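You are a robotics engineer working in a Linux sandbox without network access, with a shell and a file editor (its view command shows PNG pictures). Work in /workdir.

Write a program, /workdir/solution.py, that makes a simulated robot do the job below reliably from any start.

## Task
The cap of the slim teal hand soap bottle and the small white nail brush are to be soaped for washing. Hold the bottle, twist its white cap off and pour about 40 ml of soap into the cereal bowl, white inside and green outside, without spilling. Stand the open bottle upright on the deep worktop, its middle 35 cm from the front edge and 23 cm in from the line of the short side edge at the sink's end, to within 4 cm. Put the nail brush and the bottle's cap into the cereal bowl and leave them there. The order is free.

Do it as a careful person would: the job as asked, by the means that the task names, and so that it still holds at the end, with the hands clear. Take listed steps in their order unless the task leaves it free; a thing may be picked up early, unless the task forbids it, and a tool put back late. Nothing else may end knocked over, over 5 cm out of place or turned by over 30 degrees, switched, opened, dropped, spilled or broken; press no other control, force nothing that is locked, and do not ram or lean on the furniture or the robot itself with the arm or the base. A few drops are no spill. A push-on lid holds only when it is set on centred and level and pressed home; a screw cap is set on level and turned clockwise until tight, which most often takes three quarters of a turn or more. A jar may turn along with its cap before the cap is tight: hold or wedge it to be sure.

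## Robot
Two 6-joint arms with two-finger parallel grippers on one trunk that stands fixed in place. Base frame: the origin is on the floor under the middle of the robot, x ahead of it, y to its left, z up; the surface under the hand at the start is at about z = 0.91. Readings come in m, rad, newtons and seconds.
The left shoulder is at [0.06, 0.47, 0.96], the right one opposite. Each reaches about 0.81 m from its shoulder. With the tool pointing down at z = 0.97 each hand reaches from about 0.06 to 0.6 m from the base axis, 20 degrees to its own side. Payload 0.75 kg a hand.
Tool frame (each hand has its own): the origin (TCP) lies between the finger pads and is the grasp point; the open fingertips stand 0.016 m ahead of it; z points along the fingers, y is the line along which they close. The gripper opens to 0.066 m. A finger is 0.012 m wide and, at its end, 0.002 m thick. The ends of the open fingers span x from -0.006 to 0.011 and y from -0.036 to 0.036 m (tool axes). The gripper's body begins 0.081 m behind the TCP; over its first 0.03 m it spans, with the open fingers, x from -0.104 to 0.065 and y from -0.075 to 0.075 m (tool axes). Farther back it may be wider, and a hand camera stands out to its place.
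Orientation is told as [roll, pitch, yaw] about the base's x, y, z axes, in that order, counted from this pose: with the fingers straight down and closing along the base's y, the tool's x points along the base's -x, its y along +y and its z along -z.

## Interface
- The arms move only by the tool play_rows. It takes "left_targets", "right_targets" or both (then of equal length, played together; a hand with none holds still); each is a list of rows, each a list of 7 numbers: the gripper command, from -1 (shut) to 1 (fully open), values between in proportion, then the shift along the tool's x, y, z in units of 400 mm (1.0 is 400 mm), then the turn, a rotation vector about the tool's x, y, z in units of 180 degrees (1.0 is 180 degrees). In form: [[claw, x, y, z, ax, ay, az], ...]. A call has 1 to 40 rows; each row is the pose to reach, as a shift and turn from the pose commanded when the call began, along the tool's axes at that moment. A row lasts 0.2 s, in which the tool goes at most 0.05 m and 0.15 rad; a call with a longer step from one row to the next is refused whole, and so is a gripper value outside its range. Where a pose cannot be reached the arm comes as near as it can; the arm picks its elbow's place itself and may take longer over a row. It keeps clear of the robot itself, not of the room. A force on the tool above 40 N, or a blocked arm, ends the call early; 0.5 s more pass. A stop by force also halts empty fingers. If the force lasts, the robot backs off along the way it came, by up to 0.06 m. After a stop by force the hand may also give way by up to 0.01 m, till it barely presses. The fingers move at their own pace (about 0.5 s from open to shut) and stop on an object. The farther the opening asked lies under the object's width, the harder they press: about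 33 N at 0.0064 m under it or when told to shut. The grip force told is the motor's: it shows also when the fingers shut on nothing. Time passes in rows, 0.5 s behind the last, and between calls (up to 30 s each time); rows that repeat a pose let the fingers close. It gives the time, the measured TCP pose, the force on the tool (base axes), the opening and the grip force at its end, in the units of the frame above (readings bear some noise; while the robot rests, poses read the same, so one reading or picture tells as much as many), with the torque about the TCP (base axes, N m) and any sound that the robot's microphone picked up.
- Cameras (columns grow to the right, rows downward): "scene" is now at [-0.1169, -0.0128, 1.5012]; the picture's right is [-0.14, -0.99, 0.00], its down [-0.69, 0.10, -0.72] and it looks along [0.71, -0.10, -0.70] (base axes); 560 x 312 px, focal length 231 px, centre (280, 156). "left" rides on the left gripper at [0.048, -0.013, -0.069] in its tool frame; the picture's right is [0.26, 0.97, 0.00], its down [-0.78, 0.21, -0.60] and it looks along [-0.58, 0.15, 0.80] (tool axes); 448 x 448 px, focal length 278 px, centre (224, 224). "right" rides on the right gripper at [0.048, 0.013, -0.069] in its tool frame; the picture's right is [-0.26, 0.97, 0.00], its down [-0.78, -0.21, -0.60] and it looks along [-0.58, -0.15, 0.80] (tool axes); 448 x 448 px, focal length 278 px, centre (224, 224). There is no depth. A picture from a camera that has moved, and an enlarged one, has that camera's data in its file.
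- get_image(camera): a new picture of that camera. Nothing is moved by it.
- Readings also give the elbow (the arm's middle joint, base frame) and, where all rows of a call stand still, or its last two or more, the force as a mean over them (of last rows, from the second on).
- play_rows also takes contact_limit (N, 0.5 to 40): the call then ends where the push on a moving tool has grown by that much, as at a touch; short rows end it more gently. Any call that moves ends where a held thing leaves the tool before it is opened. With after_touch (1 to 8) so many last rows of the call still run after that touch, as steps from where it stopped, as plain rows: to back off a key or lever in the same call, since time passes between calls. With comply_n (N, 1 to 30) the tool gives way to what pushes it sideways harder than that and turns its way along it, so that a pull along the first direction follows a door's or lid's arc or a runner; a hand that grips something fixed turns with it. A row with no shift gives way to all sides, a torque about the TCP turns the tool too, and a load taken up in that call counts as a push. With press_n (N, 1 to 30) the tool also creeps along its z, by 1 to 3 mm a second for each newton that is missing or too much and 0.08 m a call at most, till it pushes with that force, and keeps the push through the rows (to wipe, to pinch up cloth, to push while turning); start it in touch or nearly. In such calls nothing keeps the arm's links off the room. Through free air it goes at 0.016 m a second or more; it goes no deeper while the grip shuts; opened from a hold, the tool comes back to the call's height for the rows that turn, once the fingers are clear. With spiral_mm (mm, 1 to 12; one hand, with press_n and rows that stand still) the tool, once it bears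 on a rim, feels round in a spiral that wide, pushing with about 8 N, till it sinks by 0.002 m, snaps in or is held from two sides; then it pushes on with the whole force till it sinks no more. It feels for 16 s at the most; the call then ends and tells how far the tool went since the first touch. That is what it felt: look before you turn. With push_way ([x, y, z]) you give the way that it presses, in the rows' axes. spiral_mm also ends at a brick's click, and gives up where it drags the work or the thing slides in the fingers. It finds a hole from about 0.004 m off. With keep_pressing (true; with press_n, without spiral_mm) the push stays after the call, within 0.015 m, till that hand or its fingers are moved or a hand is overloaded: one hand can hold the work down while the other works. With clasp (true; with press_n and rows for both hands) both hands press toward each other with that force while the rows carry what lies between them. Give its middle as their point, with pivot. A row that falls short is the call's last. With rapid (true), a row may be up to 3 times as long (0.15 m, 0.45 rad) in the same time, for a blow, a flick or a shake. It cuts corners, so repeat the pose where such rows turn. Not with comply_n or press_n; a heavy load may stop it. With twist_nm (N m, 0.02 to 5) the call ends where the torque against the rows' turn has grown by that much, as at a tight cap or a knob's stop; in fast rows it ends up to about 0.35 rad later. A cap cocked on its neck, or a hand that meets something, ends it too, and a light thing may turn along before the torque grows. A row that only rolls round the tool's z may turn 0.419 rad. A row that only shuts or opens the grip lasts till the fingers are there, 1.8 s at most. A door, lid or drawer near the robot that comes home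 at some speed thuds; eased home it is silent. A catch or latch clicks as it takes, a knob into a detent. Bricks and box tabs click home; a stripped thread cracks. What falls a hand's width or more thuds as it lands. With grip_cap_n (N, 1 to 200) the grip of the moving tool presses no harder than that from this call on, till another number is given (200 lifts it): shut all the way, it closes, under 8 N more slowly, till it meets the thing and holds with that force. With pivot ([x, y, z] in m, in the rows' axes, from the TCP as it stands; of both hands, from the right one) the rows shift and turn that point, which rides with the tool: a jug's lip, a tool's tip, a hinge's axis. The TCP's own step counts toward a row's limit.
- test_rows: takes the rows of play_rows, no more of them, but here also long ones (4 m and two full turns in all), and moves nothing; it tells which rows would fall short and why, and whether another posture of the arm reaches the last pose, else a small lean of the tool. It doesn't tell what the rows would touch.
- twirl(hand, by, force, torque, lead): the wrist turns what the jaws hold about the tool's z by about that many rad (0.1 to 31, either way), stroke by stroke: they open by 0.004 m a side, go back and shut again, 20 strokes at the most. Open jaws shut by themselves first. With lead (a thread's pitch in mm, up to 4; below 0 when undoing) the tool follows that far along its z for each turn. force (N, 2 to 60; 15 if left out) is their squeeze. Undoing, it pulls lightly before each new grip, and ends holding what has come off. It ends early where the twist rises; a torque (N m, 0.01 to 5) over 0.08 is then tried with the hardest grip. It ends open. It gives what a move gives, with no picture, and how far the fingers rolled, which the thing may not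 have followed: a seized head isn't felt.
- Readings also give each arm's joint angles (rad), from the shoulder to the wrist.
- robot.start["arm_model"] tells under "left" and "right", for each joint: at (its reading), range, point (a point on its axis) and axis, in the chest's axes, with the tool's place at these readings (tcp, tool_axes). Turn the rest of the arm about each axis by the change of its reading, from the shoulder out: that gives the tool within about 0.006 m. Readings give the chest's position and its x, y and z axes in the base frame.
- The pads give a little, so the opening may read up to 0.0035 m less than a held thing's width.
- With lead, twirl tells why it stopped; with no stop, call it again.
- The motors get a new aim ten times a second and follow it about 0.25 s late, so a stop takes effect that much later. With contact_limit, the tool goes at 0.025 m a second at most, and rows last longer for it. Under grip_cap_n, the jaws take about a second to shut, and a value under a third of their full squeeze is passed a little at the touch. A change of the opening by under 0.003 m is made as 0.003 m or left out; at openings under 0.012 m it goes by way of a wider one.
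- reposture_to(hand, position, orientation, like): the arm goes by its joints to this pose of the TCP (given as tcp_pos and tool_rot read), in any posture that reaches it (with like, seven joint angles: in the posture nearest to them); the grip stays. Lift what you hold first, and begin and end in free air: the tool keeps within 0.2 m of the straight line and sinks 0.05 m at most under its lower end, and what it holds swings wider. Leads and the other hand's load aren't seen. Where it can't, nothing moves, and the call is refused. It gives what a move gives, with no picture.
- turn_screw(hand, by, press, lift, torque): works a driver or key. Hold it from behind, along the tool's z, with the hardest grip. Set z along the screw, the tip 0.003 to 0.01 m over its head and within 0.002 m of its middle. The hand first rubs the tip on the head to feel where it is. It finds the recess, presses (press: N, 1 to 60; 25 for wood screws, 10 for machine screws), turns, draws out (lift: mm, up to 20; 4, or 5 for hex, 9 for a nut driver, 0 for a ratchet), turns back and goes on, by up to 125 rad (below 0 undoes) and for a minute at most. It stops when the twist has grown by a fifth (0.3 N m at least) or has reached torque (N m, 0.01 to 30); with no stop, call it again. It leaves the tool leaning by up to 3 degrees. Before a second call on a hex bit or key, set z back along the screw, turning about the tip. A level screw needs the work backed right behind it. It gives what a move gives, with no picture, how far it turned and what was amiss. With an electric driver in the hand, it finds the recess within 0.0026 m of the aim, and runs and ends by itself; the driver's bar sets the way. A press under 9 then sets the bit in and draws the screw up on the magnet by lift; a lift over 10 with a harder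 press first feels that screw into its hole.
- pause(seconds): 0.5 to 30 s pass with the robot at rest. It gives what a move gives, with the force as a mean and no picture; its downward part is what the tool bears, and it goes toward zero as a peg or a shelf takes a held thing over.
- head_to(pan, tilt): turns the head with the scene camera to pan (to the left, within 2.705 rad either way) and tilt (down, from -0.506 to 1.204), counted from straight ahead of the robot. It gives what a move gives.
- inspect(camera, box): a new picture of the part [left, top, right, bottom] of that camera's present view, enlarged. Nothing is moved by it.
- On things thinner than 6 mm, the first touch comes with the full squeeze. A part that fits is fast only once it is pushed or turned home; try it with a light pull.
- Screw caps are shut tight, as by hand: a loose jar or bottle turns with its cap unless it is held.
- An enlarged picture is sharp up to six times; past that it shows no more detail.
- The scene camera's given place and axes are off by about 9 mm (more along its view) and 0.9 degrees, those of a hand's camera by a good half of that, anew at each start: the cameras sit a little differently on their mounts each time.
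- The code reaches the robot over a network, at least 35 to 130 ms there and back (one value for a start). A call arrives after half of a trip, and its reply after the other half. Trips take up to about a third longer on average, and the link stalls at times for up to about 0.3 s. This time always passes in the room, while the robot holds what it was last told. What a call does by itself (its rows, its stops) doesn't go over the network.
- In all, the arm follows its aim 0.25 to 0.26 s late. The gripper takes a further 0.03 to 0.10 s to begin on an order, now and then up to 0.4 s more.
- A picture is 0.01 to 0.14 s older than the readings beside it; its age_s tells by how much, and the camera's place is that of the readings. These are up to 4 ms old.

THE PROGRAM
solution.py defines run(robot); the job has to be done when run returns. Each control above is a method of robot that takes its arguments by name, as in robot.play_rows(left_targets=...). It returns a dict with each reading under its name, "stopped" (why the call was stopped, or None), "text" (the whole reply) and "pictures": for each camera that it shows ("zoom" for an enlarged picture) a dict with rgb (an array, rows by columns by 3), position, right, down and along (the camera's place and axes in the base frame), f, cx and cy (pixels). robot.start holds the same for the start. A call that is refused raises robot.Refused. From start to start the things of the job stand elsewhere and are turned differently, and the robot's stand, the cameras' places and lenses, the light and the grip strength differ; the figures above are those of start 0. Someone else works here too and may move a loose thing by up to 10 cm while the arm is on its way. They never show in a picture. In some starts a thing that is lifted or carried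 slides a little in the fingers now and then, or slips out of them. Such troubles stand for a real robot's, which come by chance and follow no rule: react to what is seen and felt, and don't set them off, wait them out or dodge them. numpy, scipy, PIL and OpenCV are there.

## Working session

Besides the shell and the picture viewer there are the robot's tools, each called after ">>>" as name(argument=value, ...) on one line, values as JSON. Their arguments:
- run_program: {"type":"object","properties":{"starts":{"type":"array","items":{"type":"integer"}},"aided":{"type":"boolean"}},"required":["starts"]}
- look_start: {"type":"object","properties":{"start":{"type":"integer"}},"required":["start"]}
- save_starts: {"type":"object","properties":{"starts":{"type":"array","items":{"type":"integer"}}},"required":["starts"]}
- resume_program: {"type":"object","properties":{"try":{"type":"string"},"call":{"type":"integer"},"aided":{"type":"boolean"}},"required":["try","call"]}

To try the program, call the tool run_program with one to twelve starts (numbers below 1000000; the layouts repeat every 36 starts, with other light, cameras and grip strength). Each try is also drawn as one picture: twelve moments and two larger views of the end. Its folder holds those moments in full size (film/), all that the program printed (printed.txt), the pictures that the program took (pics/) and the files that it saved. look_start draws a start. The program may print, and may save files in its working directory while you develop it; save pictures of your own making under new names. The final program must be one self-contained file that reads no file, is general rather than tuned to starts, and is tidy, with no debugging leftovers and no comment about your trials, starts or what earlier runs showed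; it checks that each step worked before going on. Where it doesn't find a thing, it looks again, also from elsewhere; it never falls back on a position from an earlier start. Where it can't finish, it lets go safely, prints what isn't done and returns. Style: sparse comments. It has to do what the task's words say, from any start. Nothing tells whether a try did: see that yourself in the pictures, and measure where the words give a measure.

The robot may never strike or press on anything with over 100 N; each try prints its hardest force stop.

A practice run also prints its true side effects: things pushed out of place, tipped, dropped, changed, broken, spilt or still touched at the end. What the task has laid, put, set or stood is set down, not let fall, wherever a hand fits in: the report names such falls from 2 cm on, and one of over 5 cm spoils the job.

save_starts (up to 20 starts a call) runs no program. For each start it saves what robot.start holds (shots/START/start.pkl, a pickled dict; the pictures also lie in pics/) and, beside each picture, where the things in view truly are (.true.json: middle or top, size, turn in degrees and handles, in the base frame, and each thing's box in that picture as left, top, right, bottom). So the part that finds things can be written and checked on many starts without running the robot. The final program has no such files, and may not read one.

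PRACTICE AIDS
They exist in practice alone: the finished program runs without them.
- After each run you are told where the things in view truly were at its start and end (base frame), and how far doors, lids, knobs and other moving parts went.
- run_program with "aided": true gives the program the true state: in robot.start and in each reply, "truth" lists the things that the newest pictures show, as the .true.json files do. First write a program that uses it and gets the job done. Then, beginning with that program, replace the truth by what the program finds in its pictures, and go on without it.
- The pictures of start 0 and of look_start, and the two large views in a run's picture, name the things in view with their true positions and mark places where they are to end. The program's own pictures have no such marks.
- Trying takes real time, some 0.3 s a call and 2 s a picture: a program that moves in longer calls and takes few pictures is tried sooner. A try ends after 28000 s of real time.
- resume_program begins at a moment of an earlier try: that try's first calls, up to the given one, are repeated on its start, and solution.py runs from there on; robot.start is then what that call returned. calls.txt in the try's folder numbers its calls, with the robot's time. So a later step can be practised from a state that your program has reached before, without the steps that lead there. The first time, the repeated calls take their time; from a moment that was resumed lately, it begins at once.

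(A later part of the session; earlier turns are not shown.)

```bash
cd /workdir; cat src/h_plan.py src/x_dev.py; cat lg.py
```

```text
# ---------------------------------------------------------------- ways of doing each step

LIFT = 0.04
POUR_TILTS = np.radians(np.arange(0, 105, 7.5))
CAP_GRASP = Pose(CAP_SEAT.p + 0.0185 * UP, TOOL_DOWN)
CAP_OPENING, CAP_STROKE = 0.042, 0.8
BOWL_OPENING = 0.036


def lowered(thing, poses, floor):
    """The poses, raised or lowered till the thing rests on floor(level places, reach)."""
    centres, radii = thing.balls_at(poses)
    return poses.shifted((floor(centres, radii) + radii - centres[..., 2]).max(-1)[:, None] * UP)


def leaning(thing, hold, x, y, yaw, lean):
    """Poses of a held thing, tilted about the line along which the fingers close."""
    return standing(x, y, yaw) * Pose(np.zeros((len(x), 3)), turn(hold.R[1], lean))


def pouring(bowl, hold, style, tilts):
    """Tool poses that tip the bottle sideways with its lip over the bowl."""
    yaw, way, height, short = style
    R = turn(heading(yaw), way * tilts) @ turn(UP, yaw - bearing(hold.R[2]))
    over = RIM_HEIGHT + height + 0.165 * np.maximum(np.cos(tilts) - 0.12, 0)
    lips = bowl.p + 0.006 * heading(yaw - way * np.pi / 2) - short * heading(yaw) + over[:, None] * UP
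    return Pose(lips - R @ LIP, R) * hold.inv()


def blocked(eye, points, balls):
    """Which of the points the balls hide from the eye."""
    centres, radii = balls[0].reshape(-1, 3) - eye, np.resize(balls[1], balls[0].size // 3)
    rays = (points - eye) / np.linalg.norm(points - eye, axis=1)[:, None]
    return (np.sum(centres ** 2, 1) - (rays @ centres.T) ** 2 < (np.abs(radii) + 0.006) ** 2).any(1)


class Planner:
    """Finds, for each step, the way that leaves most room. Each method gives a Way or None."""

    def __init__(self, room, eyes):
        self.room, self.eyes = room, eyes

    def on_worktop(self, hand, thing, tool):
        """In along the fingers to a thing that stands on the worktop and up with it, or the same backward."""
        poses = through([tool.backed(thing.back), tool, tool.shifted(LIFT * UP)])
        return self.room.rate(hand, poses, thing.opening, but=thing)

    def picks(self, thing, pose, hand, options):
        """The (way, grasp) pairs for taking the thing at that pose, best first."""
        found = []
        for grasp in options:
            tool = pose * grasp.tool
            if np.linalg.norm(tool.apply(WRIST) - SHOULDER[hand]) < UPPER_ARM + FOREARM:
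                way = self.on_worktop(hand, thing, tool)
                if way:
                    found.append((way._replace(score=way.score + grasp.liking), grasp))
        return sorted(found, key=lambda pair: -pair[0].score)

    def set_down(self, hand, thing, hold, places, likings):
        k, yaw, lean = choices(range(len(places)), np.arange(24) * np.pi / 12, thing.leans)
        k = k.astype(int)
        poses = lowered(thing, leaning(thing, hold, *places[k, :2].T, yaw, lean), lambda centres, radii: TABLE)
        return self.room.best_way(hand, poses * hold.inv(), likings[k] - 0.5 * np.abs(lean),
                                  lambda tool: self.on_worktop(hand, thing, tool), thing.opening, thing)

    def to_goal(self, hand, bottle, hold):
        offsets = np.vstack([np.zeros(3), ring(0.01, 0.01, 0, n=8), ring(0.02, 0.02, 0, n=8)])
        places = self.room.corner + GOAL_FROM_CORNER + offsets
        free = (self.room.elbow_room(bottle, places) > 0.008) & (self.room.cells(self.room.bare, places) > 0.035)
        if free.any():
            return self.set_down(hand, bottle, hold, places[free], -35 * np.linalg.norm(offsets[free], axis=1))

    def aside(self, hand, thing, hold, takers):
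        """Sets a thing down where one of the takers, (hand, grasps) pairs, can pick it up."""
        room = self.room
        places = grid(room.corner + 0.06, room.corner + [0.4, 0.5, 0], 0.035).reshape(-1, 3)
        places = places[(room.cells(room.bare, places) > thing.radius + 0.025) & (room.elbow_room(thing, places) > 0.03)]
        if not len(places):
            return None
        likings = 4 * np.minimum(room.elbow_room(thing, places) - 0.11, 0)
        likings -= 0.3 * np.linalg.norm(places - room.arms[hand].aimed().p, axis=1)
        if not isinstance(thing, Bottle):
            likings += 4 * np.minimum(np.linalg.norm(places - room.corner - GOAL_FROM_CORNER, axis=1) - 0.16, 0)
        k, yaw, lean = choices(range(len(places)), np.arange(16) * np.pi / 8, thing.leans)
        k = k.astype(int)
        upright = standing(*places[k, :2].T, yaw)
        reach = [joint_margin(solve_arm(taker, upright * grasp.tool, 1 - 2 * side))
                 for taker, options in takers for grasp in options for side in (0, 1)]
        likings = likings[k] - 0.5 * np.abs(lean) - np.where(np.max(reach, 0) > 0.12, 0, np.inf)
        poses = lowered(thing, leaning(thing, hold, *places[k, :2].T, yaw, lean), lambda centres, radii: TABLE)

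        def judge(tool):
            way, left = self.on_worktop(hand, thing, tool), self.left_at(thing, tool * hold)
            onward = way and [pick[0].score for taker, options in takers for pick in self.picks(thing, left, taker, options)]
            return way._replace(score=min(way.score, max(onward))) if onward else None

        return room.best_way(hand, poses * hold.inv(), likings, judge, thing.opening, thing)

    @staticmethod
    def left_at(thing, pose):
        """Where a thing that is let go at that pose comes to stand."""
        return standing(*pose.apply(thing.middle)[:2], pose.yaw())

    def into_bowl(self, hand, thing, hold):
        room, bowl = self.room, self.room.bowl.pose
        spots = bowl.apply(np.vstack([np.zeros(3), ring(0.012, 0.012, 0, n=6), ring(0.025, 0.025, 0, n=8),
                                      ring(0.04, 0.04, 0, n=10)]))
        k, yaw, lean, roll = choices(range(len(spots)), np.arange(16) * np.pi / 8, np.arange(-3, 4) / 4, (0, -0.3, 0.3))
        poses = leaning(thing, hold, *spots[k.astype(int), :2].T, yaw, lean)
        poses = poses * Pose(np.zeros((len(k), 3)), turn(hold.R[2], roll)) * Pose(-thing.middle)

        def floor(centres, radii):
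            out = np.linalg.norm((centres - bowl.p)[..., :2], axis=-1) + 0.6 * radii
            return TABLE + np.interp(out, WALL_RADIUS, WALL_HEIGHT) + 0.002

        poses = lowered(thing, poses, floor)
        likings = -0.3 * np.abs(lean) - 0.5 * np.abs(roll)
        for other in room.loose:
            if other.sunk_at is not None and other is not thing:
                likings += 25 * np.minimum(ball_gap(thing.balls_at(poses), other.balls_at(other.sunk_at)) - 0.004, 0)
        k, spare = choices(range(len(k)), (0.0, 0.007, 0.014, 0.021))
        poses = poses[k.astype(int)].shifted(spare[:, None] * UP)
        fall = poses.apply(thing.middle)[:, 2] - thing.middle[2] - TABLE - WALL_HEIGHT[0]
        likings = likings[k.astype(int)] - 25 * np.maximum(fall - 0.006, 0) - np.where(fall > 0.04, np.inf, 0)
        rise = (RIM_HEIGHT + 0.01) * UP
        return room.best_way(hand, poses * hold.inv(), likings, lambda tool: room.rate(
            hand, through([tool.shifted(rise), tool], 0.012), BOWL_OPENING, thing), BOWL_OPENING, thing)

    def pour(self, hand, bottle, hold):
        """The way's poses are the style that pouring takes; those that leave the puddle in view come first."""
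        room, bowl, eye, best = self.room, self.room.bowl.pose, self.eyes.whole.pose.p, None
        puddle = bowl.apply(ring(0.043, 0.043, 0.019))
        puddle = puddle[(puddle - bowl.p) @ unit((bowl.p - eye) * [1, 1, 0]) > -0.012]
        for height, short, swing, way in product((0.055, 0.07, 0.095), (0.012, 0.026), np.arange(-7, 8) * 0.15, (1, -1)):
            liking = -10 * (height - 0.07) - 8 * (short - 0.012) - 0.1 * abs(swing)
            if best and best.score > 1 + liking:
                continue
            style = bearing(bowl.p - SHOULDER[hand]) + swing, way, height, short
            found = room.rate(hand, pouring(bowl, hold, style, POUR_TILTS), 0.03, bottle, (bottle, hold))
            if found:
                hidden = blocked(eye, puddle, arm_balls(hand, found.joints[10:13], 0.03, (bottle, hold)))
                score = found.score + liking - 0.7 * ramp(hidden.mean(), 0.1, 0.7)
                if not best or score > best.score:
                    best = found._replace(score=score, poses=style)
        return best

    def on_cap(self, hand, bottle_pose, holder_balls):
        """Down on the cap and through a stroke; the way's poses are the seat halfway through the stroke."""
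        best = None
        for roll in np.arange(12) * np.pi / 6:
            seat = bottle_pose * CAP_GRASP * Pose(np.zeros(3), turn(UP, roll))
            if seat.R[:, 0] @ (holder_balls[0][0, -6] - seat.p) > -0.1:
                continue
            a, b = [seat * Pose(np.zeros(3), turn(UP, angle)) for angle in (CAP_STROKE, -CAP_STROKE)]
            way = self.room.rate(hand, through([seat.backed(0.06), seat, a, seat, b, b.backed(0.05)], 0.03, 0.25),
                                 CAP_OPENING, spare=lambda balls: ball_gap(balls, holder_balls) + 0.016)
            if way and (not best or way.score > best.score):
                best = way._replace(poses=seat)
        return best

    def uncap(self, hand, bottle, hold):
        """Holds the bottle out to the other hand; the way's poses are that hand's way."""
        room, other = self.room, OTHER[hand]
        x, y, lift, swing, tilt = choices(room.corner[0] + np.arange(0.05, 0.26, 0.05), np.arange(-0.15, 0.21, 0.05),
                                          (0.04, 0.07, 0.11), np.arange(-0.75, 0.8, 0.25), (0.0, 0.2, 0.4, 0.6))
        y = -SIDE[hand] * y
        yaw = np.arctan2(y - SHOULDER[hand][1], x - SHOULDER[hand][0]) + swing - bearing(hold.R[2])
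        axis = np.cross(UP, hold.R[2])
        poses = standing(x, y, yaw, lift + 0.087) * Pose(np.zeros((len(x), 3)), turn(unit(axis), tilt)) * Pose(-0.087 * UP)
        reach = SHOULDER[other] - poses.apply(CAP_GRASP.apply(WRIST))
        likings = -0.4 * tilt - 2 * lift - 0.3 * np.abs(swing) - 5 * np.maximum(room.corner[1] + 0.06 - y, 0)
        likings -= np.where(np.linalg.norm(reach, axis=1) < 0.59, 0, np.inf)

        def judge(tool):
            way = room.rate(hand, through([tool, tool]), 0.03, bottle, (bottle, hold))
            partner = way and self.on_cap(other, tool * hold, arm_balls(hand, way.joints[0], 0.03))
            return partner and way._replace(score=min(way.score, partner.score), poses=partner)

        return room.best_way(hand, poses * hold.inv(), likings, judge, 0.03, bottle)

    def out_of_way(self, hand):
        """A posture that holds the bottle upright at the arm's own side."""
        thing, hold = self.room.load(hand)
        swing, reach, lift = choices((0.0, 0.25, 0.5, 0.75), (0.42, 0.5), (0.1, 0.16, 0.24))
        yaw = -SIDE[hand] * swing
        poses = standing(SHOULDER[hand][0] + reach * np.cos(yaw), SHOULDER[hand][1] + reach * np.sin(yaw),
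                         yaw - bearing(hold.R[2]), lift)
        way = self.room.best_way(hand, poses * hold.inv(), -swing - lift, lambda tool: self.room.rate(
            hand, through([tool, tool]), 0.03, thing, (thing, hold), lambda b: self.room.gap(b) - 0.01), 0.03)
        return way.joints[0] if way else self.room.arms[hand].aim

    def viewpoint(self, hand, point, yaw):
        """Aims the hand's camera at a point from above, looking about along yaw."""
        swing, down, distance = choices(np.arange(-1.2, 1.3, 0.3), (0.5, 0.7, 0.9), (0.26, 0.32, 0.4))
        R = np.array([tool_axes(yaw + s, d + 0.64) for s, d in zip(swing, down)])
        ends = Pose(point - R @ np.array([0.048, 0, -0.069]) - distance[:, None] * (R @ np.array([-0.58, 0, 0.81])), R)
        room, likings = self.room, -0.5 * np.abs(swing) - 0.3 * np.abs(down - 0.7) - distance
        return room.best_way(hand, ends, likings, lambda tool: room.rate(
            hand, through([tool, tool]), FULL_OPENING, None, room.load(hand), lambda b: room.gap(b) - 0.02), FULL_OPENING)


# ======== development logging ========
import pickle, time, traceback
np.set_printoptions(suppress=True, linewidth=200, precision=3)
NAMES = {'bottle': 'hand soap bottle', 'cap': 'lid', 'nail brush': 'nail brush', 'bowl': 'cereal bowl'}
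DEV = dict(n=0, truth={}, job=None, log=[], when={})
def say(*a):
    j = DEV['job']; print('[%3d %5.1f]' % (DEV['n'], j.body.state['time_s']), *a)
def tr(name): return DEV['truth'].get(NAMES[name])
def err(thing, pose):
    t = tr(thing.name)
    if not t or not pose: return ''
    return 'err %s yaw %.0f' % (np.round((pose.p - t['centre'])[:2] * 1000), np.degrees(wrap(pose.yaw() - np.radians(t['yaw']), np.pi)) if len(thing.yaws) > 1 else 0)
_call = Body.call
def call(self, control, **kw):
    DEV['n'] += 1
    r = _call(self, control, **kw)
    j = DEV['job']
    if r.get('stopped') or 'out of reach' in r.get('text', '') or 'sound' in r or 'heard' in r.get('text',''):
        say('!!', control, r.get('stopped'), [l for l in r['text'].split('\n') if not l.startswith(('left_', 'right_', 'chest', 'head', 'time'))])
    if control in ('get_image', 'inspect'):
        for t in r.get('truth', []):
            if t['name'] in NAMES.values():
                th = next(x for x in (j.bottle, j.cap, j.brush, j.bowl) if NAMES[x.name] == t['name'])
                old = DEV['truth'].get(t['name']); DEV['truth'][t['name']] = t
                hand = th.hand or (th is j.cap and j.bottle.capped and j.bottle.hand)
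                if th.hand:
                    P = j.arms[th.hand].pose(); mid = {'bottle': .081, 'cap': .0075, 'nail brush': .019}[th.name]
                    d = (np.array(t['centre']) - (P * th.hold).apply(mid * UP)) @ P.R * 1000
                    tilt = np.degrees(np.arccos((P * th.hold).R[2, 2]))
                    last = DEV['when'].get(th.name)
                    if last is None or np.abs(last - d).max() > 2.5:
                        say('   held', th.name, 'off (tool axes)', np.round(d), 'tilt true/own', t['tilt'], round(tilt), 'w', j.arms[th.hand].width()); DEV['when'][th.name] = d
                elif old and not hand and th.name not in DEV['when'] and (np.abs(np.array(old['centre']) - t['centre']).max() > 0.003 or abs(old['tilt'] - t['tilt']) > 3):
                    say('   MOVED', th.name, old['centre'], '->', t['centre'], 'yaw', old['yaw'], t['yaw'], 'tilt', t['tilt'])
                elif not hand and th.name in DEV['when']:
                    del DEV['when'][th.name]; say('   left', th.name, t['centre'], 'yaw', t['yaw'], 'tilt', t['tilt'], 'meant', (th.pose or th.sunk_at).p)
    return r
Body.call = call
def wrapped(cls, name, fmt=None):
    f = getattr(cls, name)
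    def g(self, *a, **k):
        if not fmt: say('>', name, *[getattr(x, 'name', x if isinstance(x, str) else '%.2f' % x.score if isinstance(x, Way) else '') for x in a])
        r = f(self, *a, **k)
        if fmt: fmt(self, r, *a)
        return r
    setattr(cls, name, g)
for n in ('prepare', 'pick', 'put_down', 'set_aside', 'uncap', 'pour', 'stand_bottle', 'sink'): wrapped(Job, n)
_search, _fit, _fitcap = search, fit_standing, fit_cap
def search(*a):
    r = _search(*a); DEV['score'] = r[0]; return r
def fit_standing(*a):
    r = _fit(*a); DEV['share'], DEV['fit'] = r[1], r[0]; return r
def keep(kind, view, **k):
    DEV['log'].append(dict(kind=kind, n=DEV['n'], rgb=view.rgb.astype(np.uint8), f=view.f, centre=view.centre, pose=(view.pose.p, view.pose.R), close=view.close,
                           tint=view.tint, truth=dict(DEV['truth']), **k))
_grade = View.grade
def grade(self, tint):
    self.tint = tint; return _grade(self, tint)
View.grade = grade
def fit_cap(view, seat, reach):
    r = _fitcap(view, seat, reach); t = tr('cap')
    say('   cap shift', np.round(r[0] @ seat.R * 1000, 1), 'share %.2f' % r[1], 'err', t and np.round((seat.apply(.0075 * UP) + r[0] - t['centre']) @ seat.R * 1000))
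    keep('cap', view, reach=reach, seat=(seat.p, seat.R), shift=r[0]); return r
def _spot(self, r, view, thing, near, reach, least=0):
    say('   spot', thing.name, 'hand' if view.close else 'head', 'OK' if r else 'no', 'score %.2f share %.2f' % (DEV['score'], DEV['share']), 'shift', np.round((DEV['fit'].p - near)[:2] * 1000), err(thing, DEV['fit']))
    keep('spot', view, thing=thing.name, near=near, reach=reach, fit=(DEV['fit'].p, DEV['fit'].R), ok=bool(r), capped=self.bottle.capped)
wrapped(Job, 'spot', _spot)
wrapped(Job, 'respot', lambda self, r, view, thing: _spot(self, r, view, thing, thing.pose.p, 0))
def _rim(self, r, view):
    if view.close or not r: say('   rim', 'hand' if view.close else 'head', r, 'share %.2f' % DEV['share'], err(self.bowl, DEV['fit']))
    keep('rim', view, fit=(DEV['fit'].p, DEV['fit'].R))
wrapped(Job, 'follow_rim', _rim)
def _gauge(self, r):
    b = self.bottle
    say('   gauge', r and round(r, 1), 'tilt', b.hand and round(np.degrees(np.arccos((self.arms[b.hand].pose() * b.hold).R[2, 2])), 1), 'rim %.2f' % DEV['share'])
wrapped(Job, 'gauge', _gauge)
wrapped(Job, 'calibrate', lambda self, r, h: say('   zero', h, np.round(np.degrees(self.arms[h].zero), 1), 'mount', np.round(self.eyes.mount[h].p * 1000, 1)))
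wrapped(Job, 'align_head', lambda self, r: say('   head shift', np.round(self.eyes.mount['scene'].p * 1000, 1), 'corner', self.room.corner, err(self.bowl, self.bowl.pose)))
wrapped(Body, 'set_grip', lambda self, r, h, w: w == 0 and say('   shut', h, r, 'lag', *[np.round((a.pose().p - a.aimed().p) * 1000) for a in self.arms.values()]))
def run(robot):
    job = DEV['job'] = Job(robot)
    try:
        job.run()
        job.eyes.zoom(job.bowl.pose.p + 0.04 * UP, 0.3); job.eyes.look('scene')
        say('END poured', job.poured, 'goal', job.goal(), {k: (t['centre'], t['tilt']) for k, t in DEV['truth'].items()})
    except Exception:
        traceback.print_exc(file=__import__('sys').stdout)
    pickle.dump(DEV['log'], open('log.pkl', 'wb'))
import pickle, numpy as np, cv2, sys, glob
src=''.join(open(f).read() for f in sorted(glob.glob('/workdir/src/[a-i]_*.py')))
exec(compile(src,'sol','exec'),globals())
np.set_printoptions(suppress=True, linewidth=200, precision=3)
NAMES = {'bottle': 'hand soap bottle', 'cap': 'lid', 'nail brush': 'nail brush', 'bowl': 'cereal bowl'}
def load(run):
    return pickle.load(open(glob.glob('/workdir/runs/%s*/log.pkl'%run)[0],'rb'))
def view_of(e):
    v=View.__new__(View); v.rgb=e['rgb'].astype(np.float32); v.f=e['f']; v.centre=e['centre']; v.pose=Pose(*e['pose']); v.close=e['close']
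    v.size=np.array(v.rgb.shape[1::-1]); return v.grade(e['tint'])
def thing_of(e):
    t={'bottle':Bottle,'cap':Cap,'nail brush':Brush,'bowl':Bowl}[e.get('thing','bowl')]()
    if t.name=='bottle' and not e.get('capped',True): t.lose_cap()
    return t
def true_pose(e,t):
    x=e['truth'].get(NAMES[t.name])
    return x and standing(*x['centre'][:2],np.radians(x['yaw']))
def draw(img,v,parts,col):
    m=v.mask(parts); c,_=cv2.findContours(m,cv2.RETR_EXTERNAL,cv2.CHAIN_APPROX_NONE); cv2.drawContours(img,c,-1,col,1); return img
def grey(a): return np.ascontiguousarray(np.repeat(np.uint8(np.clip(a,0,1)*255)[...,None],3,2))
def sheet(imgs,cols,path,w=448):
    imgs=[cv2.resize(np.ascontiguousarray(i),(w,int(i.shape[0]*w/i.shape[1])),interpolation=cv2.INTER_AREA) for i in imgs]
    rows=[]
    for k in range(0,len(imgs),cols):
        r=imgs[k:k+cols]; h=max(i.shape[0] for i in r)
        r=[np.pad(i,((0,h-i.shape[0]),(0,0),(0,0))) for i in r]+[np.zeros((h,w,3),np.uint8)]*(cols-len(r))
        rows.append(np.hstack(r))
    cv2.imwrite(path,np.vstack(rows)[...,::-1])
def label(img,s):
    cv2.putText(img,s,(3,14),cv2.FONT_HERSHEY_SIMPLEX,0.5,(255,255,0),1); return img
```

```bash
cd /workdir; cat src/i_job.py
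```

```text
# ---------------------------------------------------------------- the job

SIGHTS = np.array([PARK, [0.15, -0.35, 1.85, 0.9, 0.9, -0.6], [0.3, -0.45, 1.95, 0.0, 0.45, 1.2],
                   [0.2, -0.3, 2.2, -0.9, -0.6, 0.8], [0.0, -0.5, 2.3, 0.0, -0.5, -0.5]])
HEAD_POSES = ((0.0, 0.75), (-0.3, 0.85), (0.25, 0.65))
LEAST_WIDTH = 0.016


class Job:
    def __init__(self, robot):
        self.body = Body(robot)
        self.arms, self.eyes = self.body.arms, Eyes(self.body)
        self.bowl, self.bottle, self.cap, self.brush = Bowl(), Bottle(), Cap(), Brush()
        self.room = Room(self.arms, self.bowl, [self.bottle, self.cap, self.brush])
        self.plan = Planner(self.room, self.eyes)
        self.ready, self.poured, self.flow_tilt = False, 0.0, np.radians(56)

    # ------------------------------------------------------------ getting about

    def go(self, hand, q):
        if np.abs(q - self.arms[hand].aim).max() > 1e-3 or not self.arms[hand].in_step:
            self.body.follow(hand, self.room.route(hand, q), 0.05 if self.bottle.hand == hand else 0.08)

    def park(self, *hands):
        for hand in hands:
            self.go(hand, self.plan.out_of_way(hand) if self.bottle.hand == hand else PARK)

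    def leave(self, hand):
        """Backs out of a tight place."""
        arm = self.arms[hand]
        poses, arm.way_out = arm.way_out, []
        if poses:
            self.body.move(hand, *poses, step=0.015)

    # ------------------------------------------------------------ looking

    def clear_for(self, view, thing):
        """The pixels that neither the robot nor the other things of the job take up."""
        others = [t for t in self.room.standing_things(thing) + [self.bowl] if t is not thing and t.pose
                  and view.shows(t.pose.apply(t.middle), -view.size[0] / 3)]
        covered = cv2.dilate(view.mask([part for t in others for part in t.parts_at(t.pose)]), np.ones((3, 3)))
        return view.clear * (covered == 0)

    def spot(self, view, thing, near, reach):
        """The thing's pose in this view, within reach of a place, or None."""
        score, pose = search(view, self.clear_for(view, thing), thing, near, reach, 0.004, thing.yaws)
        pose, share = fit_standing(view, thing, pose)
        return pose if score * share > 0.3 and thing.plausible(view, pose) else None

    def respot(self, view, thing):
        """The same for a thing that should still stand as it did, of which less need show."""
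        clear, reach = self.clear_for(view, thing), 0.004 if thing is self.bottle else 0.016
        score, pose = search(view, clear, thing, thing.pose.p, reach, 0.004, [thing.pose.yaw()])
        pose, share = fit_standing(view, thing, pose, thing.pose)
        return pose if score * share > 0.15 and span(pose.p, thing.pose.p) < 0.02 and thing.plausible(view, pose) else None

    def spot_from_head(self, thing, near, reach=0.04):
        return self.spot(self.eyes.zoom(near + thing.middle, 0.42), thing, near, reach)

    def scan(self, view, thing):
        """Tries the likeliest places of the work area that this view shows."""
        clear, corner = self.clear_for(view, thing), self.room.corner
        tiles = grid(corner + 0.06, corner + [WORK_DEPTH - 0.05, WORK_WIDTH, 0], 0.125).reshape(-1, 3)
        found = [search(view, clear, thing, tile, 0.064, 0.008, thing.yaws) for tile in tiles]
        found = sorted((f for f in found if f[0] > 0.2 and thing.plausible(view, f[1])), key=lambda f: -f[0])
        for _, rough in found[:4]:
            pose = self.spot(view, thing, rough.p, 0.04) if view.close else self.spot_from_head(thing, rough.p)
            if pose:
                return pose

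    def scan_from_head(self, thing):
        return self.scan(self.eyes.zoom(self.room.corner + [0.25, 0.3, 0.03], 0.95), thing)

    def look_from_hand(self, hand, point, yaw=None):
        way = self.plan.viewpoint(hand, point, bearing(point - SHOULDER[hand]) if yaw is None else yaw)
        if way:
            self.park(OTHER[hand])
            self.go(hand, way.joints[0])
            return self.eyes.look(hand)

    def sightings(self, thing):
        """Where it was; all over the worktop; with the arms out of the way; from the hands."""
        if thing.pose:
            yield self.spot_from_head(thing, thing.pose.p)
        yield self.scan_from_head(thing)
        if self.ready:
            self.park(*HANDS)
            yield self.scan_from_head(thing)
            for hand, y in product(HANDS, (0.15, 0.4)):
                view = not self.room.load(hand) and self.look_from_hand(hand, self.room.corner + [0.22, y, 0.03])
                yield view and self.scan(view, thing)

    def find(self, thing):
        pose = next((pose for pose in self.sightings(thing) if pose), None)
        if not pose:
            raise Trouble(f"the {thing.name} can't be seen")
        thing.seen_at(pose)

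    def glance(self, *things):
        """Follows things that may have been moved; one that doesn't show is taken to be hidden."""
        for thing in things:
            pose = (thing.pose and self.spot_from_head(thing, thing.pose.p)) or self.scan_from_head(thing)
            if pose:
                thing.seen_at(pose)

    def confirm(self, thing, hand, found_at):
        """Makes sure that a thing stands as it did. From so near, a hand judges the bottle's distance badly."""
        pose = thing is not self.bottle and self.respot(self.eyes.look(hand), thing)
        if pose:
            return thing.seen_at(pose)
        pose = self.spot_from_head(thing, thing.pose.p, 0.08)
        if pose and min(span(pose.p, found_at), span(pose.p, thing.pose.p)) < 0.008:
            return
        if pose or thing is not self.bottle or not self.respot(self.eyes.look(hand), thing):
            raise Trouble(f"the {thing.name} isn't where it was")

    def follow_rim(self, view):
        """Refits the bowl, of which much may be hidden; tells whether it still stands there."""
        pose, share = fit_standing(view, self.bowl, self.bowl.pose)
        if share > 0.3:
            self.bowl.pose = pose
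        return share > 0.3

    # ------------------------------------------------------------ getting ready

    def survey(self):
        for hand in HANDS:
            self.body.reposture(hand, PARK)
        for pan, tilt in HEAD_POSES:
            corner = find_corner(self.eyes.face(pan, tilt))
            if corner is not None:
                break
        else:
            raise Trouble("the worktop's corner can't be seen")
        self.room.corner = corner
        self.glance(self.bowl, self.bottle, self.brush)
        self.room.chart(self.eyes.whole, corner)

    def calibrate(self, hand):
        """Finds the joints' offsets and the camera's place from pictures of the room."""
        arm, shots = self.arms[hand], []
        for q in SIGHTS:
            self.go(hand, q)
            shots.append((arm.joints() - arm.zero, self.eyes.raw(hand)))
            if len(shots) == 1:
                tool = arm.reading()
        zero, turned = fit_joint_zeros(hand, shots)
        arm.aim, arm.zero = arm.aim + zero - arm.zero, zero
        self.eyes.mount[hand] = Pose(fit_mount([view for _, view in shots], tool), turned)

    def align_head(self):
        """Shifts the head's camera so that it sees the bowl where the hands see it."""
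        shifts = []
        for hand in HANDS:
            view = self.bowl.pose and self.look_from_hand(hand, self.bowl.pose.p + RIM_HEIGHT * UP)
            pose = view and self.spot(view, self.bowl, self.bowl.pose.p, 0.025)
            if pose and span(pose.p, self.bowl.pose.p) < 0.025:
                shifts.append(pose.p - self.bowl.pose.p)
        shift = np.sum(shifts, 0) / (len(shifts) + 0.4) * np.ones(3)
        self.eyes.shift_head(shift)
        for thing in (self.bowl, self.bottle, self.brush):
            thing.pose = thing.pose and thing.pose.shifted(shift)
        self.room.chart(self.eyes.whole, self.room.corner + shift)

    def prepare(self):
        self.survey()
        for hand in HANDS:
            self.calibrate(hand)
            self.park(hand)
        self.align_head()
        self.ready = True

    # ------------------------------------------------------------ picking and placing

    def pick(self, thing, hand, options):
        body, arm, found_at = self.body, self.arms[hand], thing.pose.p
        self.park(OTHER[hand])
        picks = self.plan.picks(thing, thing.pose, hand, options)
        if picks and thing is self.bottle:
            view = self.look_from_hand(hand, thing.pose.apply(thing.middle), bearing(picks[0][0].poses.R[0, :, 2]))
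            thing.seen_at(view and self.spot(view, thing, thing.pose.p, 0.04) or thing.pose)
            picks = self.plan.picks(thing, thing.pose, hand, options)
        if not picks:
            raise Trouble(f"the {hand} hand has no way to take the {thing.name}")
        way, grasp = picks[0]
        body.set_grip(hand, thing.opening)
        self.go(hand, way.joints[0])
        arm.way_out = [way.poses[0]]
        body.settle(hand, 0.003)
        for back in (0.04, 0.0):
            self.confirm(thing, hand, found_at)
            tool = thing.pose * grasp.tool
            body.move(hand, tool.backed(back + 0.03), tool.backed(back))
            body.settle(hand)
        if not LEAST_WIDTH < body.set_grip(hand, 0.0) < 0.036:
            raise Trouble(f"the fingers didn't shut well on the {thing.name}")
        thing.hand, thing.hold, arm.way_out = hand, grasp.hold, [tool.shifted(LIFT * UP)]
        self.leave(hand)
        self.check_hold(thing)

    def check_hold(self, thing):
        if self.arms[thing.hand].width() < LEAST_WIDTH:
            raise Trouble(f"the {thing.name} has slipped out")

    def put_down(self, thing, way):
        body, hand = self.body, thing.hand
        tool = way.poses[-1].shifted(-LIFT * UP)
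        self.park(OTHER[hand])
        self.go(hand, way.joints[-1])
        body.settle(hand)
        self.check_hold(thing)
        self.arms[hand].way_out = [way.poses[-1]]
        body.move(hand, tool.shifted(0.012 * UP))
        body.move(hand, tool.shifted(-0.005 * UP), step=0.004)
        thing.pose, thing.hand = self.plan.left_at(thing, tool * thing.hold), None
        self.arms[hand].way_out = [tool.shifted(0.003 * UP), way.poses[0]]
        body.set_grip(hand, thing.opening)
        self.leave(hand)

    def takers(self, thing, finish, options, hands=HANDS):
        """For each hand, the grasps with which it can finish, as {(hand, kind): score}."""
        ways = {(hand, kind): finish(hand, thing, grasp.hold)
                for hand in hands for kind, grasp in {g.kind: g for g in options}.items()}
        return {key: way.score for key, way in ways.items() if way}

    def set_aside(self, thing, finish, options):
        """Puts a held thing down where the hand that can best finish with it can take it."""
        scores = self.takers(thing, finish, options)
        for slack in (0.25, 2.0):
            takers = [(hand, [g for g in options if scores.get((hand, g.kind), -9) > max(scores.values(), default=0) - slack])
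                      for hand in HANDS]
            way = self.plan.aside(thing.hand, thing, thing.hold, takers if scores else [(thing.hand, thing.grasps)])
            if way:
                return self.put_down(thing, way)
        raise Trouble(f"there is no place to put the {thing.name} down")

    def fetch(self, thing, finish, options):
        """Gets the thing into a hand that can finish with it, by way of the worktop if need be; gives that way."""
        for relays in range(3):
            if not thing.hand:
                self.find(thing)
            scores = self.takers(thing, finish, options)
            if not scores:
                raise Trouble(f"no hand has a way to finish with the {thing.name}")
            enough = min(max(scores.values()) - 0.3, 0.1) - relays
            if not thing.hand:
                self.pick(thing, *self.choose_pick(thing, {key for key in scores if scores[key] > enough}, scores))
            way = any(thing.hold is g.hold for g in options) or thing is self.cap
            way = way and finish(thing.hand, thing, thing.hold)
            if way and way.score > enough:
                return way
            self.set_aside(thing, finish, options)
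        raise Trouble(f"the {thing.name} can't be brought where it has to go")

    def choose_pick(self, thing, finishing, scores):
        """A free hand and its grasps: such as can finish, or else any that lift the thing."""
        picks = [pick for hand in HANDS if not self.room.load(hand)
                 for pick in self.plan.picks(thing, thing.pose, hand, thing.grasps)]
        if not picks:
            raise Trouble(f"no hand has a way to take the {thing.name}")

        def worth(pick):
            way, key = pick[0], (pick[0].hand, pick[1].kind)
            return min(way.score, 0.6) * 2 + (1 + 0.5 * scores[key] if key in finishing else 0) + 0.1 * way.score

        way, grasp = max(picks, key=worth)
        direct = (way.hand, grasp.kind) in finishing
        return way.hand, [g for g in thing.grasps if not direct or (way.hand, g.kind) in finishing]

    # ------------------------------------------------------------ the cap

    def reach_cap(self, hand, seat):
        """Brings the open fingers down to the cap by sight; gives the tool's pose there in the holder's frame."""
        body = self.body
        self.arms[hand].way_out = [seat.backed(0.06)]
        for reach, back in ((0.025, 0.025), (0.005, 0.01)):
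            body.settle(hand)
            shift, share = fit_cap(self.eyes.look(hand), seat * CAP_GRASP.inv() * CAP_SEAT, reach)
            if share < 0.4:
                raise Trouble("the cap can't be seen on the bottle")
            seat = seat.shifted(shift)
            body.move(hand, seat.backed(back + 0.015), seat.backed(back), step=0.008)
        return self.arms[OTHER[hand]].pose().inv() * seat

    def twist_off(self, hand, seat_in_holder):
        body, arm, holder = self.body, self.arms[hand], self.arms[OTHER[hand]]

        def rolled(angle, back=0.0):
            return (seat * Pose(np.zeros(3), turn(UP, angle))).backed(back)

        def apart():
            return (holder.pose().p - arm.pose().p) @ seat.R[:, 2]

        for stroke in range(8):
            seat = (holder.pose() * seat_in_holder).backed(min(0.001 * stroke, 0.003))
            body.move(hand, rolled(CAP_STROKE), step=0.005, angle=0.14)
            arm.way_out = [rolled(CAP_STROKE, 0.06)]
            body.settle(hand)
            if not 0.021 < body.set_grip(hand, 0.0) < 0.03:
                raise Trouble("the fingers didn't shut well on the cap")
            body.move(hand, rolled(-CAP_STROKE, 0.001), angle=0.12)
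            arm.way_out = [rolled(-CAP_STROKE, 0.06)]
            if stroke >= 2:
                before = apart()
                body.move(hand, rolled(-CAP_STROKE, 0.024), step=0.006)
                if apart() - before > 0.012:
                    return
                body.move(hand, rolled(-CAP_STROKE))
            body.set_grip(hand, CAP_OPENING)
        raise Trouble("the cap doesn't come off")

    def uncap(self):
        body, bottle = self.body, self.bottle
        if not bottle.hand:
            self.find(self.bowl)
        self.fetch(bottle, self.plan.pour, POURING_GRASPS)
        holder, hand = bottle.hand, OTHER[bottle.hand]
        way = self.plan.uncap(holder, bottle, bottle.hold)
        if not way:
            raise Trouble("there is no room to unscrew the cap")
        self.park(hand)
        self.go(holder, way.joints[0])
        body.settle(holder)
        body.hold_still(holder)
        self.check_hold(bottle)
        body.set_grip(hand, 0.054)
        self.go(hand, way.poses.joints[0])
        self.twist_off(hand, self.reach_cap(hand, way.poses.poses))
        if self.arms[hand].width() < LEAST_WIDTH:
            raise Trouble("the fingers slid off the cap")
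        bottle.lose_cap()
        self.cap.hand, self.cap.hold = hand, CAP_GRASP.inv() * CAP_SEAT
        self.leave(hand)

    # ------------------------------------------------------------ the soap

    def gauge(self):
        """The millilitres in the bowl, or None where the arms hide the puddle."""
        view = self.eyes.zoom(self.bowl.pose.p + 0.04 * UP, 0.3)
        if not self.follow_rim(view):
            raise Trouble("the bowl isn't where it was")
        bottle = self.arms[self.bottle.hand].pose() * self.bottle.hold if self.bottle.hand else self.bottle.pose
        hidden = cv2.dilate(view.mask(self.bottle.parts_at(bottle)), np.ones((25, 25))) > 0
        return soap_in_bowl(view, self.bowl.pose, hidden)

    def pour(self):
        body, bottle = self.body, self.bottle
        self.park(*sorted(HANDS, key=lambda h: bottle.hand == h))
        self.find(self.bowl)
        way = self.fetch(bottle, self.plan.pour, POURING_GRASPS)
        hand, arm, bowl = bottle.hand, self.arms[bottle.hand], self.bowl.pose
        self.park(OTHER[hand])
        self.go(hand, way.joints[0])
        body.settle(hand, 0.003)
        self.check_hold(bottle)
        tilt = 0.0

        def tip(to, step):
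            nonlocal tilt
            tilts = np.linspace(tilt, to, int(abs(to - tilt) / step) + 2)[1:]
            back = pouring(bowl, bottle.hold, way.poses, np.linspace(to, 0, 8))
            arm.way_out, tilt = [back[k] for k in range(1, 8)], to
            body.play(hand, solve_arm(hand, pouring(bowl, bottle.hold, way.poses, tilts), arm.aim[4]))

        tip(np.radians(45), 0.08)
        body.settle(hand, 0.003)
        tip(self.flow_tilt, 0.04)
        before, then = self.poured, body.state["time_s"]
        for _ in range(150):
            body.call("pause", seconds=0.7)
            ml = self.gauge()
            if ml is None or span(self.bowl.pose.p, bowl.p) > 0.02:
                raise Trouble("the puddle can't be watched")
            flow = max(ml - before, 0) / (body.state["time_s"] - then)
            self.poured, before, then = ml, ml, body.state["time_s"]
            missing = DOSE_ML - ml - 1.0 * flow
            if missing < 1.0 or tilt > POUR_TILTS[-1]:
                break
            if flow < missing / 12:
                self.flow_tilt = tilt - np.radians(1)
                tip(tilt + np.radians(1.5 if ml < 1 else np.clip(missing / 25, 0.3, 1.0)), 0.04)
        tip(tilt - np.radians(25), 0.12)
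        body.call("pause", seconds=2.0)
        tip(0.0, 0.08)
        arm.way_out = []
        body.call("pause", seconds=2.0)
        self.poured = self.gauge() or self.poured

    # ------------------------------------------------------------ putting things in their places

    def goal(self):
        return self.room.corner + GOAL_FROM_CORNER

    def goal_crowded(self):
        """Whether the bottle at its place would hem in a thing that has yet to be taken."""
        return any(span(thing.pose.p, self.goal()) < 0.15 for thing in self.room.standing_things(self.bottle))

    def stand_bottle(self):
        bottle = self.bottle
        self.glance(self.bowl, *self.room.standing_things(bottle))
        way = bottle.hand and not self.goal_crowded() and self.plan.to_goal(bottle.hand, bottle, bottle.hold)
        if bottle.hand and not (way and way.score > 0.1):
            return self.set_aside(bottle, self.plan.to_goal, BODY_GRASPS)
        self.put_down(bottle, way or self.fetch(bottle, self.plan.to_goal, BODY_GRASPS))
        self.park(*HANDS)
        self.find(bottle)

    def sink(self, thing):
        """Lays a thing in the bowl."""
        body = self.body
        self.glance(self.bowl, *self.room.standing_things(thing))
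        way = self.fetch(thing, self.plan.into_bowl, thing.grasps)
        hand, planned = thing.hand, self.bowl.pose.p
        self.park(OTHER[hand])
        self.go(hand, way.joints[0])
        body.settle(hand)
        self.check_hold(thing)
        if not self.follow_rim(self.eyes.look(hand)) and not self.follow_rim(self.eyes.zoom(planned + 0.04 * UP, 0.3)):
            raise Trouble("the bowl isn't where it was")
        poses = way.poses.shifted(self.bowl.pose.p - planned)
        self.arms[hand].way_out = [poses[0]]
        body.move(hand, poses[0], poses[-1].shifted(0.012 * UP))
        body.settle(hand, 0.002, 2)
        body.move(hand, poses[-1], step=0.005)
        self.check_hold(thing)
        thing.sunk_at, thing.hand, thing.pose = poses[-1] * thing.hold, None, None
        body.set_grip(hand, BOWL_OPENING)
        self.leave(hand)
        self.eyes.look(hand)

    # ------------------------------------------------------------ the order of things

    def bottle_placed(self):
        bottle = self.bottle
        return not bottle.capped and not bottle.hand and bottle.pose and span(bottle.pose.p, self.goal()) < 0.032

    def undone(self):
        """What is left to do, most pressing first, as (words, step) pairs."""
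        bottle, cap, brush = self.bottle, self.cap, self.brush
        steps = [("looking round", not self.ready, self.prepare),
                 ("unscrewing the cap", bottle.capped, self.uncap),
                 ("pouring the soap", self.poured < DOSE_ML - 5, self.pour)]
        left = [(words, step) for words, due, step in steps if due]
        last = [("standing the bottle in its place", bottle, self.stand_bottle),
                ("putting the cap in the bowl", cap, lambda: self.sink(cap)),
                ("putting the nail brush in the bowl", brush, lambda: self.sink(brush))]
        last = [entry for entry in last if not (self.bottle_placed() if entry[1] is bottle else entry[1].sunk_at)]
        last.sort(key=lambda entry: (not entry[1].hand, entry[1] is bottle and self.ready and self.goal_crowded()))
        return left, [(words, step) for words, _, step in last]

    def recover(self):
        """Lets go of what isn't properly held and backs both hands out."""
        for hand in sorted(HANDS, key=lambda h: self.bottle.hand == h):
            arm, load = self.arms[hand], self.room.load(hand)
            if load and arm.width() < LEAST_WIDTH:
                load[0].hand, load[0].pose = None, self.plan.left_at(load[0], arm.pose() * load[1])
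            if not self.room.load(hand) and arm.opening() < BOWL_OPENING:
                self.body.set_grip(hand, 0.054)
            if not arm.in_step:
                self.body.reposture(hand, arm.joints())
            self.leave(hand)

    def run(self):
        failures = Counter()
        for _ in range(40):
            first, last = self.undone()
            steps = [step for step in first[:1] or last if failures[step[0]] < 5]
            if not steps:
                break
            words, step = min(steps, key=lambda step: failures[step[0]] // 2)
            try:
                self.recover()
                step()
            except Trouble as trouble:
                failures[words] += 1
                print(f"Trouble in {words}: {trouble}")
        self.recover()
        self.park(*HANDS)
        for words, _ in sum(self.undone(), []):
            print("Not done:", words)


def run(robot):
    Job(robot).run()
```

```bash
cd /workdir; ls runs | tail -12; for r in runs/021*; do echo $r; ls $r; done; cat runs/021*_0/printed.txt 2>/dev/null | head -150
```

```text
012_start3
013_start3
014_start14
015_start0
016_start0
017_start0
018_start0
019_start0
020_start0
021_start0
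021_start14
021_start7
runs/021_start0
calls.txt
film
film.png
log.pkl
pics
printed.txt
solution.py
runs/021_start14
calls.txt
film
film.png
log.pkl
pics
printed.txt
solution.py
runs/021_start7
calls.txt
film
film.png
log.pkl
pics
printed.txt
solution.py
```

```bash
cd /workdir; cut -c1-190 runs/021_start0/printed.txt | head -220
```

```text
[  2   1.7] > prepare
[  8   6.2]    spot bowl head OK score 0.91 share 1.00 shift [ 2. -1.] err [ 3. -5.] yaw 0
[ 10   6.2]    spot bottle head OK score 0.80 share 0.99 shift [ 0. -1.] err [ 0. -7.] yaw 0
[ 12   6.2]    spot nail brush head OK score 0.72 share 0.84 shift [-2. -2.] err [ 5. -8.] yaw 0
[ 23  24.5]    zero left [-1.   0.   0.   2.6  1.4  2.6] mount [ 1.3 -1.4 -4.7]
[ 37  46.4]    zero right [ 0.1  0.1  0.1 -0.   0.   0.2] mount [-3.7  0.2  1.7]
[ 42  57.1]    spot bowl hand OK score 0.81 share 1.00 shift [-8.  4.] err [-5. -1.] yaw 0
[ 45  64.3]    spot bowl hand OK score 0.81 share 1.00 shift [-3.  6.] err [-0.  1.] yaw 0
[ 45  64.3]    head shift [-4.3  3.3 -3.5] corner [ 0.252 -0.23   0.91 ] err [-2. -1.] yaw 0
[ 45  64.3] > uncap
[ 46  64.3]    spot bowl head OK score 0.91 share 0.99 shift [ 1. -0.] err [-1. -1.] yaw 0
[ 47  64.3]    spot bottle head OK score 0.81 share 0.99 shift [-0.  0.] err [-5. -3.] yaw 0
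[ 47  64.3] > pick bottle right 
[ 49  69.1]    spot bottle hand OK score 0.62 share 1.00 shift [3. 4.] err [-2.  1.] yaw 1
[ 53  74.3]    spot bottle head OK score 0.78 share 0.99 shift [-4. -4.] err [-6. -3.] yaw 0
[ 56  77.3]    spot bottle head OK score 0.53 share 0.61 shift [-4. -4.] err [-6. -3.] yaw -0
[ 59  81.5]    shut right 0.0283 lag [-0.  1.  1.] [ 0.  0. -1.]
[ 69  98.7]    held bottle off (tool axes) [-1. -2. -3.] tilt true/own 11 11 w 0.028
[ 69  98.7]    cap shift [ 3.9 -4.6  1.8] share 1.00 err [-0. -5. -0.]
[ 72 101.6]    cap shift [ 1.2  0.1 -0.3] share 1.00 err [ 1. -5. -2.]
[ 75 106.1]    shut left 0.0252 lag [-1. -0.  1.] [-0. -1.  3.]
[ 80 116.0]    shut left 0.0255 lag [-0. -0.  1.] [-1. -1.  4.]
[ 85 125.9]    shut left 0.0249 lag [-1.  1.  0.] [-1. -1.  6.]
[ 88 132.0] > pour
[ 91 140.3]    held bottle off (tool axes) [ 5. -2. -4.] tilt true/own 4 0 w 0.0269
[ 91 140.3]    held cap off (tool axes) [-6.  3.  0.] tilt true/own 17 17 w 0.0249
[ 91 140.3]    spot bowl head OK score 0.92 share 1.00 shift [-1.  0.] err [-2. -1.] yaw 0
[ 98 153.0]    held bottle off (tool axes) [11. -2. -8.] tilt true/own 56 56 w 0.0249
[ 98 153.0]    gauge 0.0 tilt 55.9 rim 0.94
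[101 155.4]    gauge 0.0 tilt 57.2 rim 0.96
[104 157.8]    gauge 0.0 tilt 58.8 rim 0.98
[107 160.2]    gauge 0.0 tilt 60.1 rim 0.99
[110 162.7]    gauge 0.0 tilt 61.8 rim 0.98
[113 165.0]    gauge 0.0 tilt 63.4 rim 0.98
[116 167.3]    gauge 0.0 tilt 65.1 rim 0.97
[119 169.7]    gauge 0.0 tilt 66.1 rim 0.98
[122 172.0]    gauge 0.0 tilt 67.9 rim 0.97
[125 174.3]    gauge 0.0 tilt 69.3 rim 0.98
[128 176.6]    gauge 0.0 tilt 70.9 rim 0.99
[131 178.9]    gauge 0.0 tilt 72.4 rim 0.99
[134 181.4]    held bottle off (tool axes) [ 17.  -0. -13.] tilt true/own 72 74 w 0.0232
[134 181.4]    gauge 0.0 tilt 73.9 rim 0.99
[137 183.8]    gauge 0.0 tilt 75.3 rim 0.98
[140 186.2]    gauge 0.0 tilt 77.0 rim 0.98
[143 188.5]    gauge 0.0 tilt 78.2 rim 0.99
[146 190.9]    gauge 0.0 tilt 79.7 rim 1.00
[149 193.2]    gauge 0.0 tilt 81.5 rim 1.00
[152 195.5]    gauge 0.0 tilt 83.0 rim 0.99
[155 197.8]    gauge 0.0 tilt 84.5 rim 0.98
[158 200.2]    gauge 0.0 tilt 85.8 rim 0.99
[161 202.5]    gauge 0.0 tilt 87.3 rim 0.99
[164 205.0]    gauge 5.5 tilt 89.1 rim 0.98
[167 207.4]    gauge 11.9 tilt 90.1 rim 0.99
[169 208.9]    gauge 10.0 tilt 90.3 rim 1.00
[172 211.2]    gauge 10.0 tilt 91.1 rim 1.00
[175 213.6]    gauge 10.0 tilt 92.5 rim 1.00
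[178 215.9]    gauge 10.0 tilt 93.2 rim 1.00
[181 218.3]    gauge 10.0 tilt 94.0 rim 1.00
[184 220.6]    gauge 10.0 tilt 95.2 rim 1.00
[187 223.0]    gauge 16.1 tilt 96.3 rim 0.95
[189 224.5]    gauge 31.9 tilt 96.3 rim 0.98
[194 235.5]    gauge 49.7 tilt 0.5 rim 0.81
[194 235.5] > stand_bottle
[195 235.5]    spot bowl head OK score 0.71 share 0.83 shift [-1.  0.] err [-2. -1.] yaw 0
[196 235.5]    spot nail brush head OK score 0.70 share 0.84 shift [0. 0.] err [ 0. -3.] yaw 0
[196 235.5] > put_down bottle 1.00
[201 247.5] !! play_rows None ["right hand out of reach, approached as far as the arm can: row 1 (row 1: the arm can't take that pose from this posture; short by 0.0 m and 0.052 rad)", "righ
[206 256.2]    left bottle [0.604, 0.001, 0.991] yaw -123.0 tilt 0 meant [0.602 0.    0.91 ]
[206 256.2]    spot bottle head no score 0.74 share 0.86 shift [-3. -2.] err [-5. -3.] yaw -0
[208 256.2]    spot bottle head no score 0.38 share 0.35 shift [48.  3.] err [-55.  -3.] yaw 11
[210 256.2]    spot bottle head no score 0.38 share 0.34 shift [44.  3.] err [-59.  -3.] yaw 32
[212 261.9]    spot bottle hand OK score 0.39 share 0.91 shift [1. 7.] err [-1.  1.] yaw 3
[212 261.9] > sink cap
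[213 261.9]    spot bowl head OK score 0.96 share 1.00 shift [-0. -0.] err [-2. -1.] yaw 0
[214 261.9]    spot bottle head no score 0.77 share 0.86 shift [-4. -4.] err [-5. -3.] yaw -0
[216 261.9]    spot bottle head no score 0.39 share 0.35 shift [45.  3.] err [-57.  -3.] yaw 12
[217 261.9]    spot nail brush head OK score 0.70 share 0.84 shift [-0. -0.] err [ 0. -3.] yaw 0
[217 261.9] > set_aside cap  
[217 261.9] > put_down cap 0.28
[227 282.9]    left cap [0.32, 0.147, 0.917] yaw -176.0 tilt 0 meant [0.312 0.145 0.91 ]
[227 282.9]    spot cap head OK score 0.85 share 0.85 shift [ 6. -1.] err [-2. -3.] yaw 0
[227 282.9] > pick cap right 
[232 297.9]    spot cap hand OK score 0.93 share 0.66 shift [1. 3.] err [-1.  0.] yaw 0
[236 301.3]    spot cap hand OK score 0.96 share 0.70 shift [1. 1.] err [-1.  1.] yaw 0
[239 305.0]    shut right 0.0241 lag [-3.  1.  1.] [ 1. -0. -1.]
[243 310.4]    held cap off (tool axes) [-0.  0. -1.] tilt true/own 14 14 w 0.0238
[243 310.4]    rim hand True share 0.87 err [-0.  0.] yaw 0
[249 318.6]    left cap [0.356, -0.144, 0.925] yaw 139.0 tilt 0 meant [ 0.358 -0.146  0.932]
[249 318.6] > sink nail brush
[250 318.6]    spot bowl head OK score 0.83 share 1.00 shift [-2. -2.] err [-2. -1.] yaw 0
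[251 318.6]    spot bottle head no score 0.76 share 0.87 shift [-4. -4.] err [-5. -3.] yaw -1
[253 318.6]    spot bottle head no score 0.39 share 0.35 shift [45.  3.] err [-57.  -3.] yaw 32
[254 318.6]    spot nail brush head OK score 0.70 share 0.84 shift [-0. -0.] err [ 0. -3.] yaw 0
[254 318.6] > pick nail brush left 
[259 336.1]    spot nail brush hand OK score 0.69 share 0.62 shift [-5.  1.] err [-5. -2.] yaw 1
[262 338.6]    spot nail brush hand OK score 0.33 share 0.61 shift [-1.  0.] err [-5. -2.] yaw 1
[264 341.5]    shut left 0.0269 lag [ 1.  0. -0.] [-2. -0.  1.]
[265 342.7] > set_aside nail brush  
[265 342.7] > put_down nail brush 0.69
[273 361.6]    MOVED nail brush [0.459, 0.239, 0.929] -> [0.354, 0.145, 0.929] yaw -154.0 45.0 tilt 0
[273 361.6]    spot nail brush head OK score 0.78 share 0.76 shift [ 7. -3.] err [ 0. -3.] yaw -0
[273 361.6] > pick nail brush right 
[278 376.0]    spot nail brush hand OK score 0.83 share 0.64 shift [-1.  4.] err [-1.  2.] yaw 1
[282 379.4]    spot nail brush hand OK score 0.85 share 0.54 shift [2. 3.] err [1. 5.] yaw 4
[287 385.4]    shut right 0.0266 lag [-1.  0.  1.] [1. 1. 3.]
[292 401.4]    held nail brush off (tool axes) [-10.   1.   1.] tilt true/own 17 29 w 0.0266
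[292 401.4]    rim hand True share 0.80 err [-1.  1.] yaw 0
[298 409.6]    left nail brush [0.335, -0.151, 0.946] yaw 105.0 tilt 23 meant [ 0.339 -0.155  0.936]
[298 409.6]    MOVED cap [0.356, -0.144, 0.925] -> [0.365, -0.143, 0.925] yaw 139.0 138.0 tilt 0
[301 413.6] END poured 49.698486328125 goal [0.602 0.    0.91 ] {'hand soap bottle': ([0.604, 0.001, 0.991], 0), 'cereal bowl': ([0.348, -0.146, 0.944], 0), 'nail brush': ([0.335, -0.151, 0.
```

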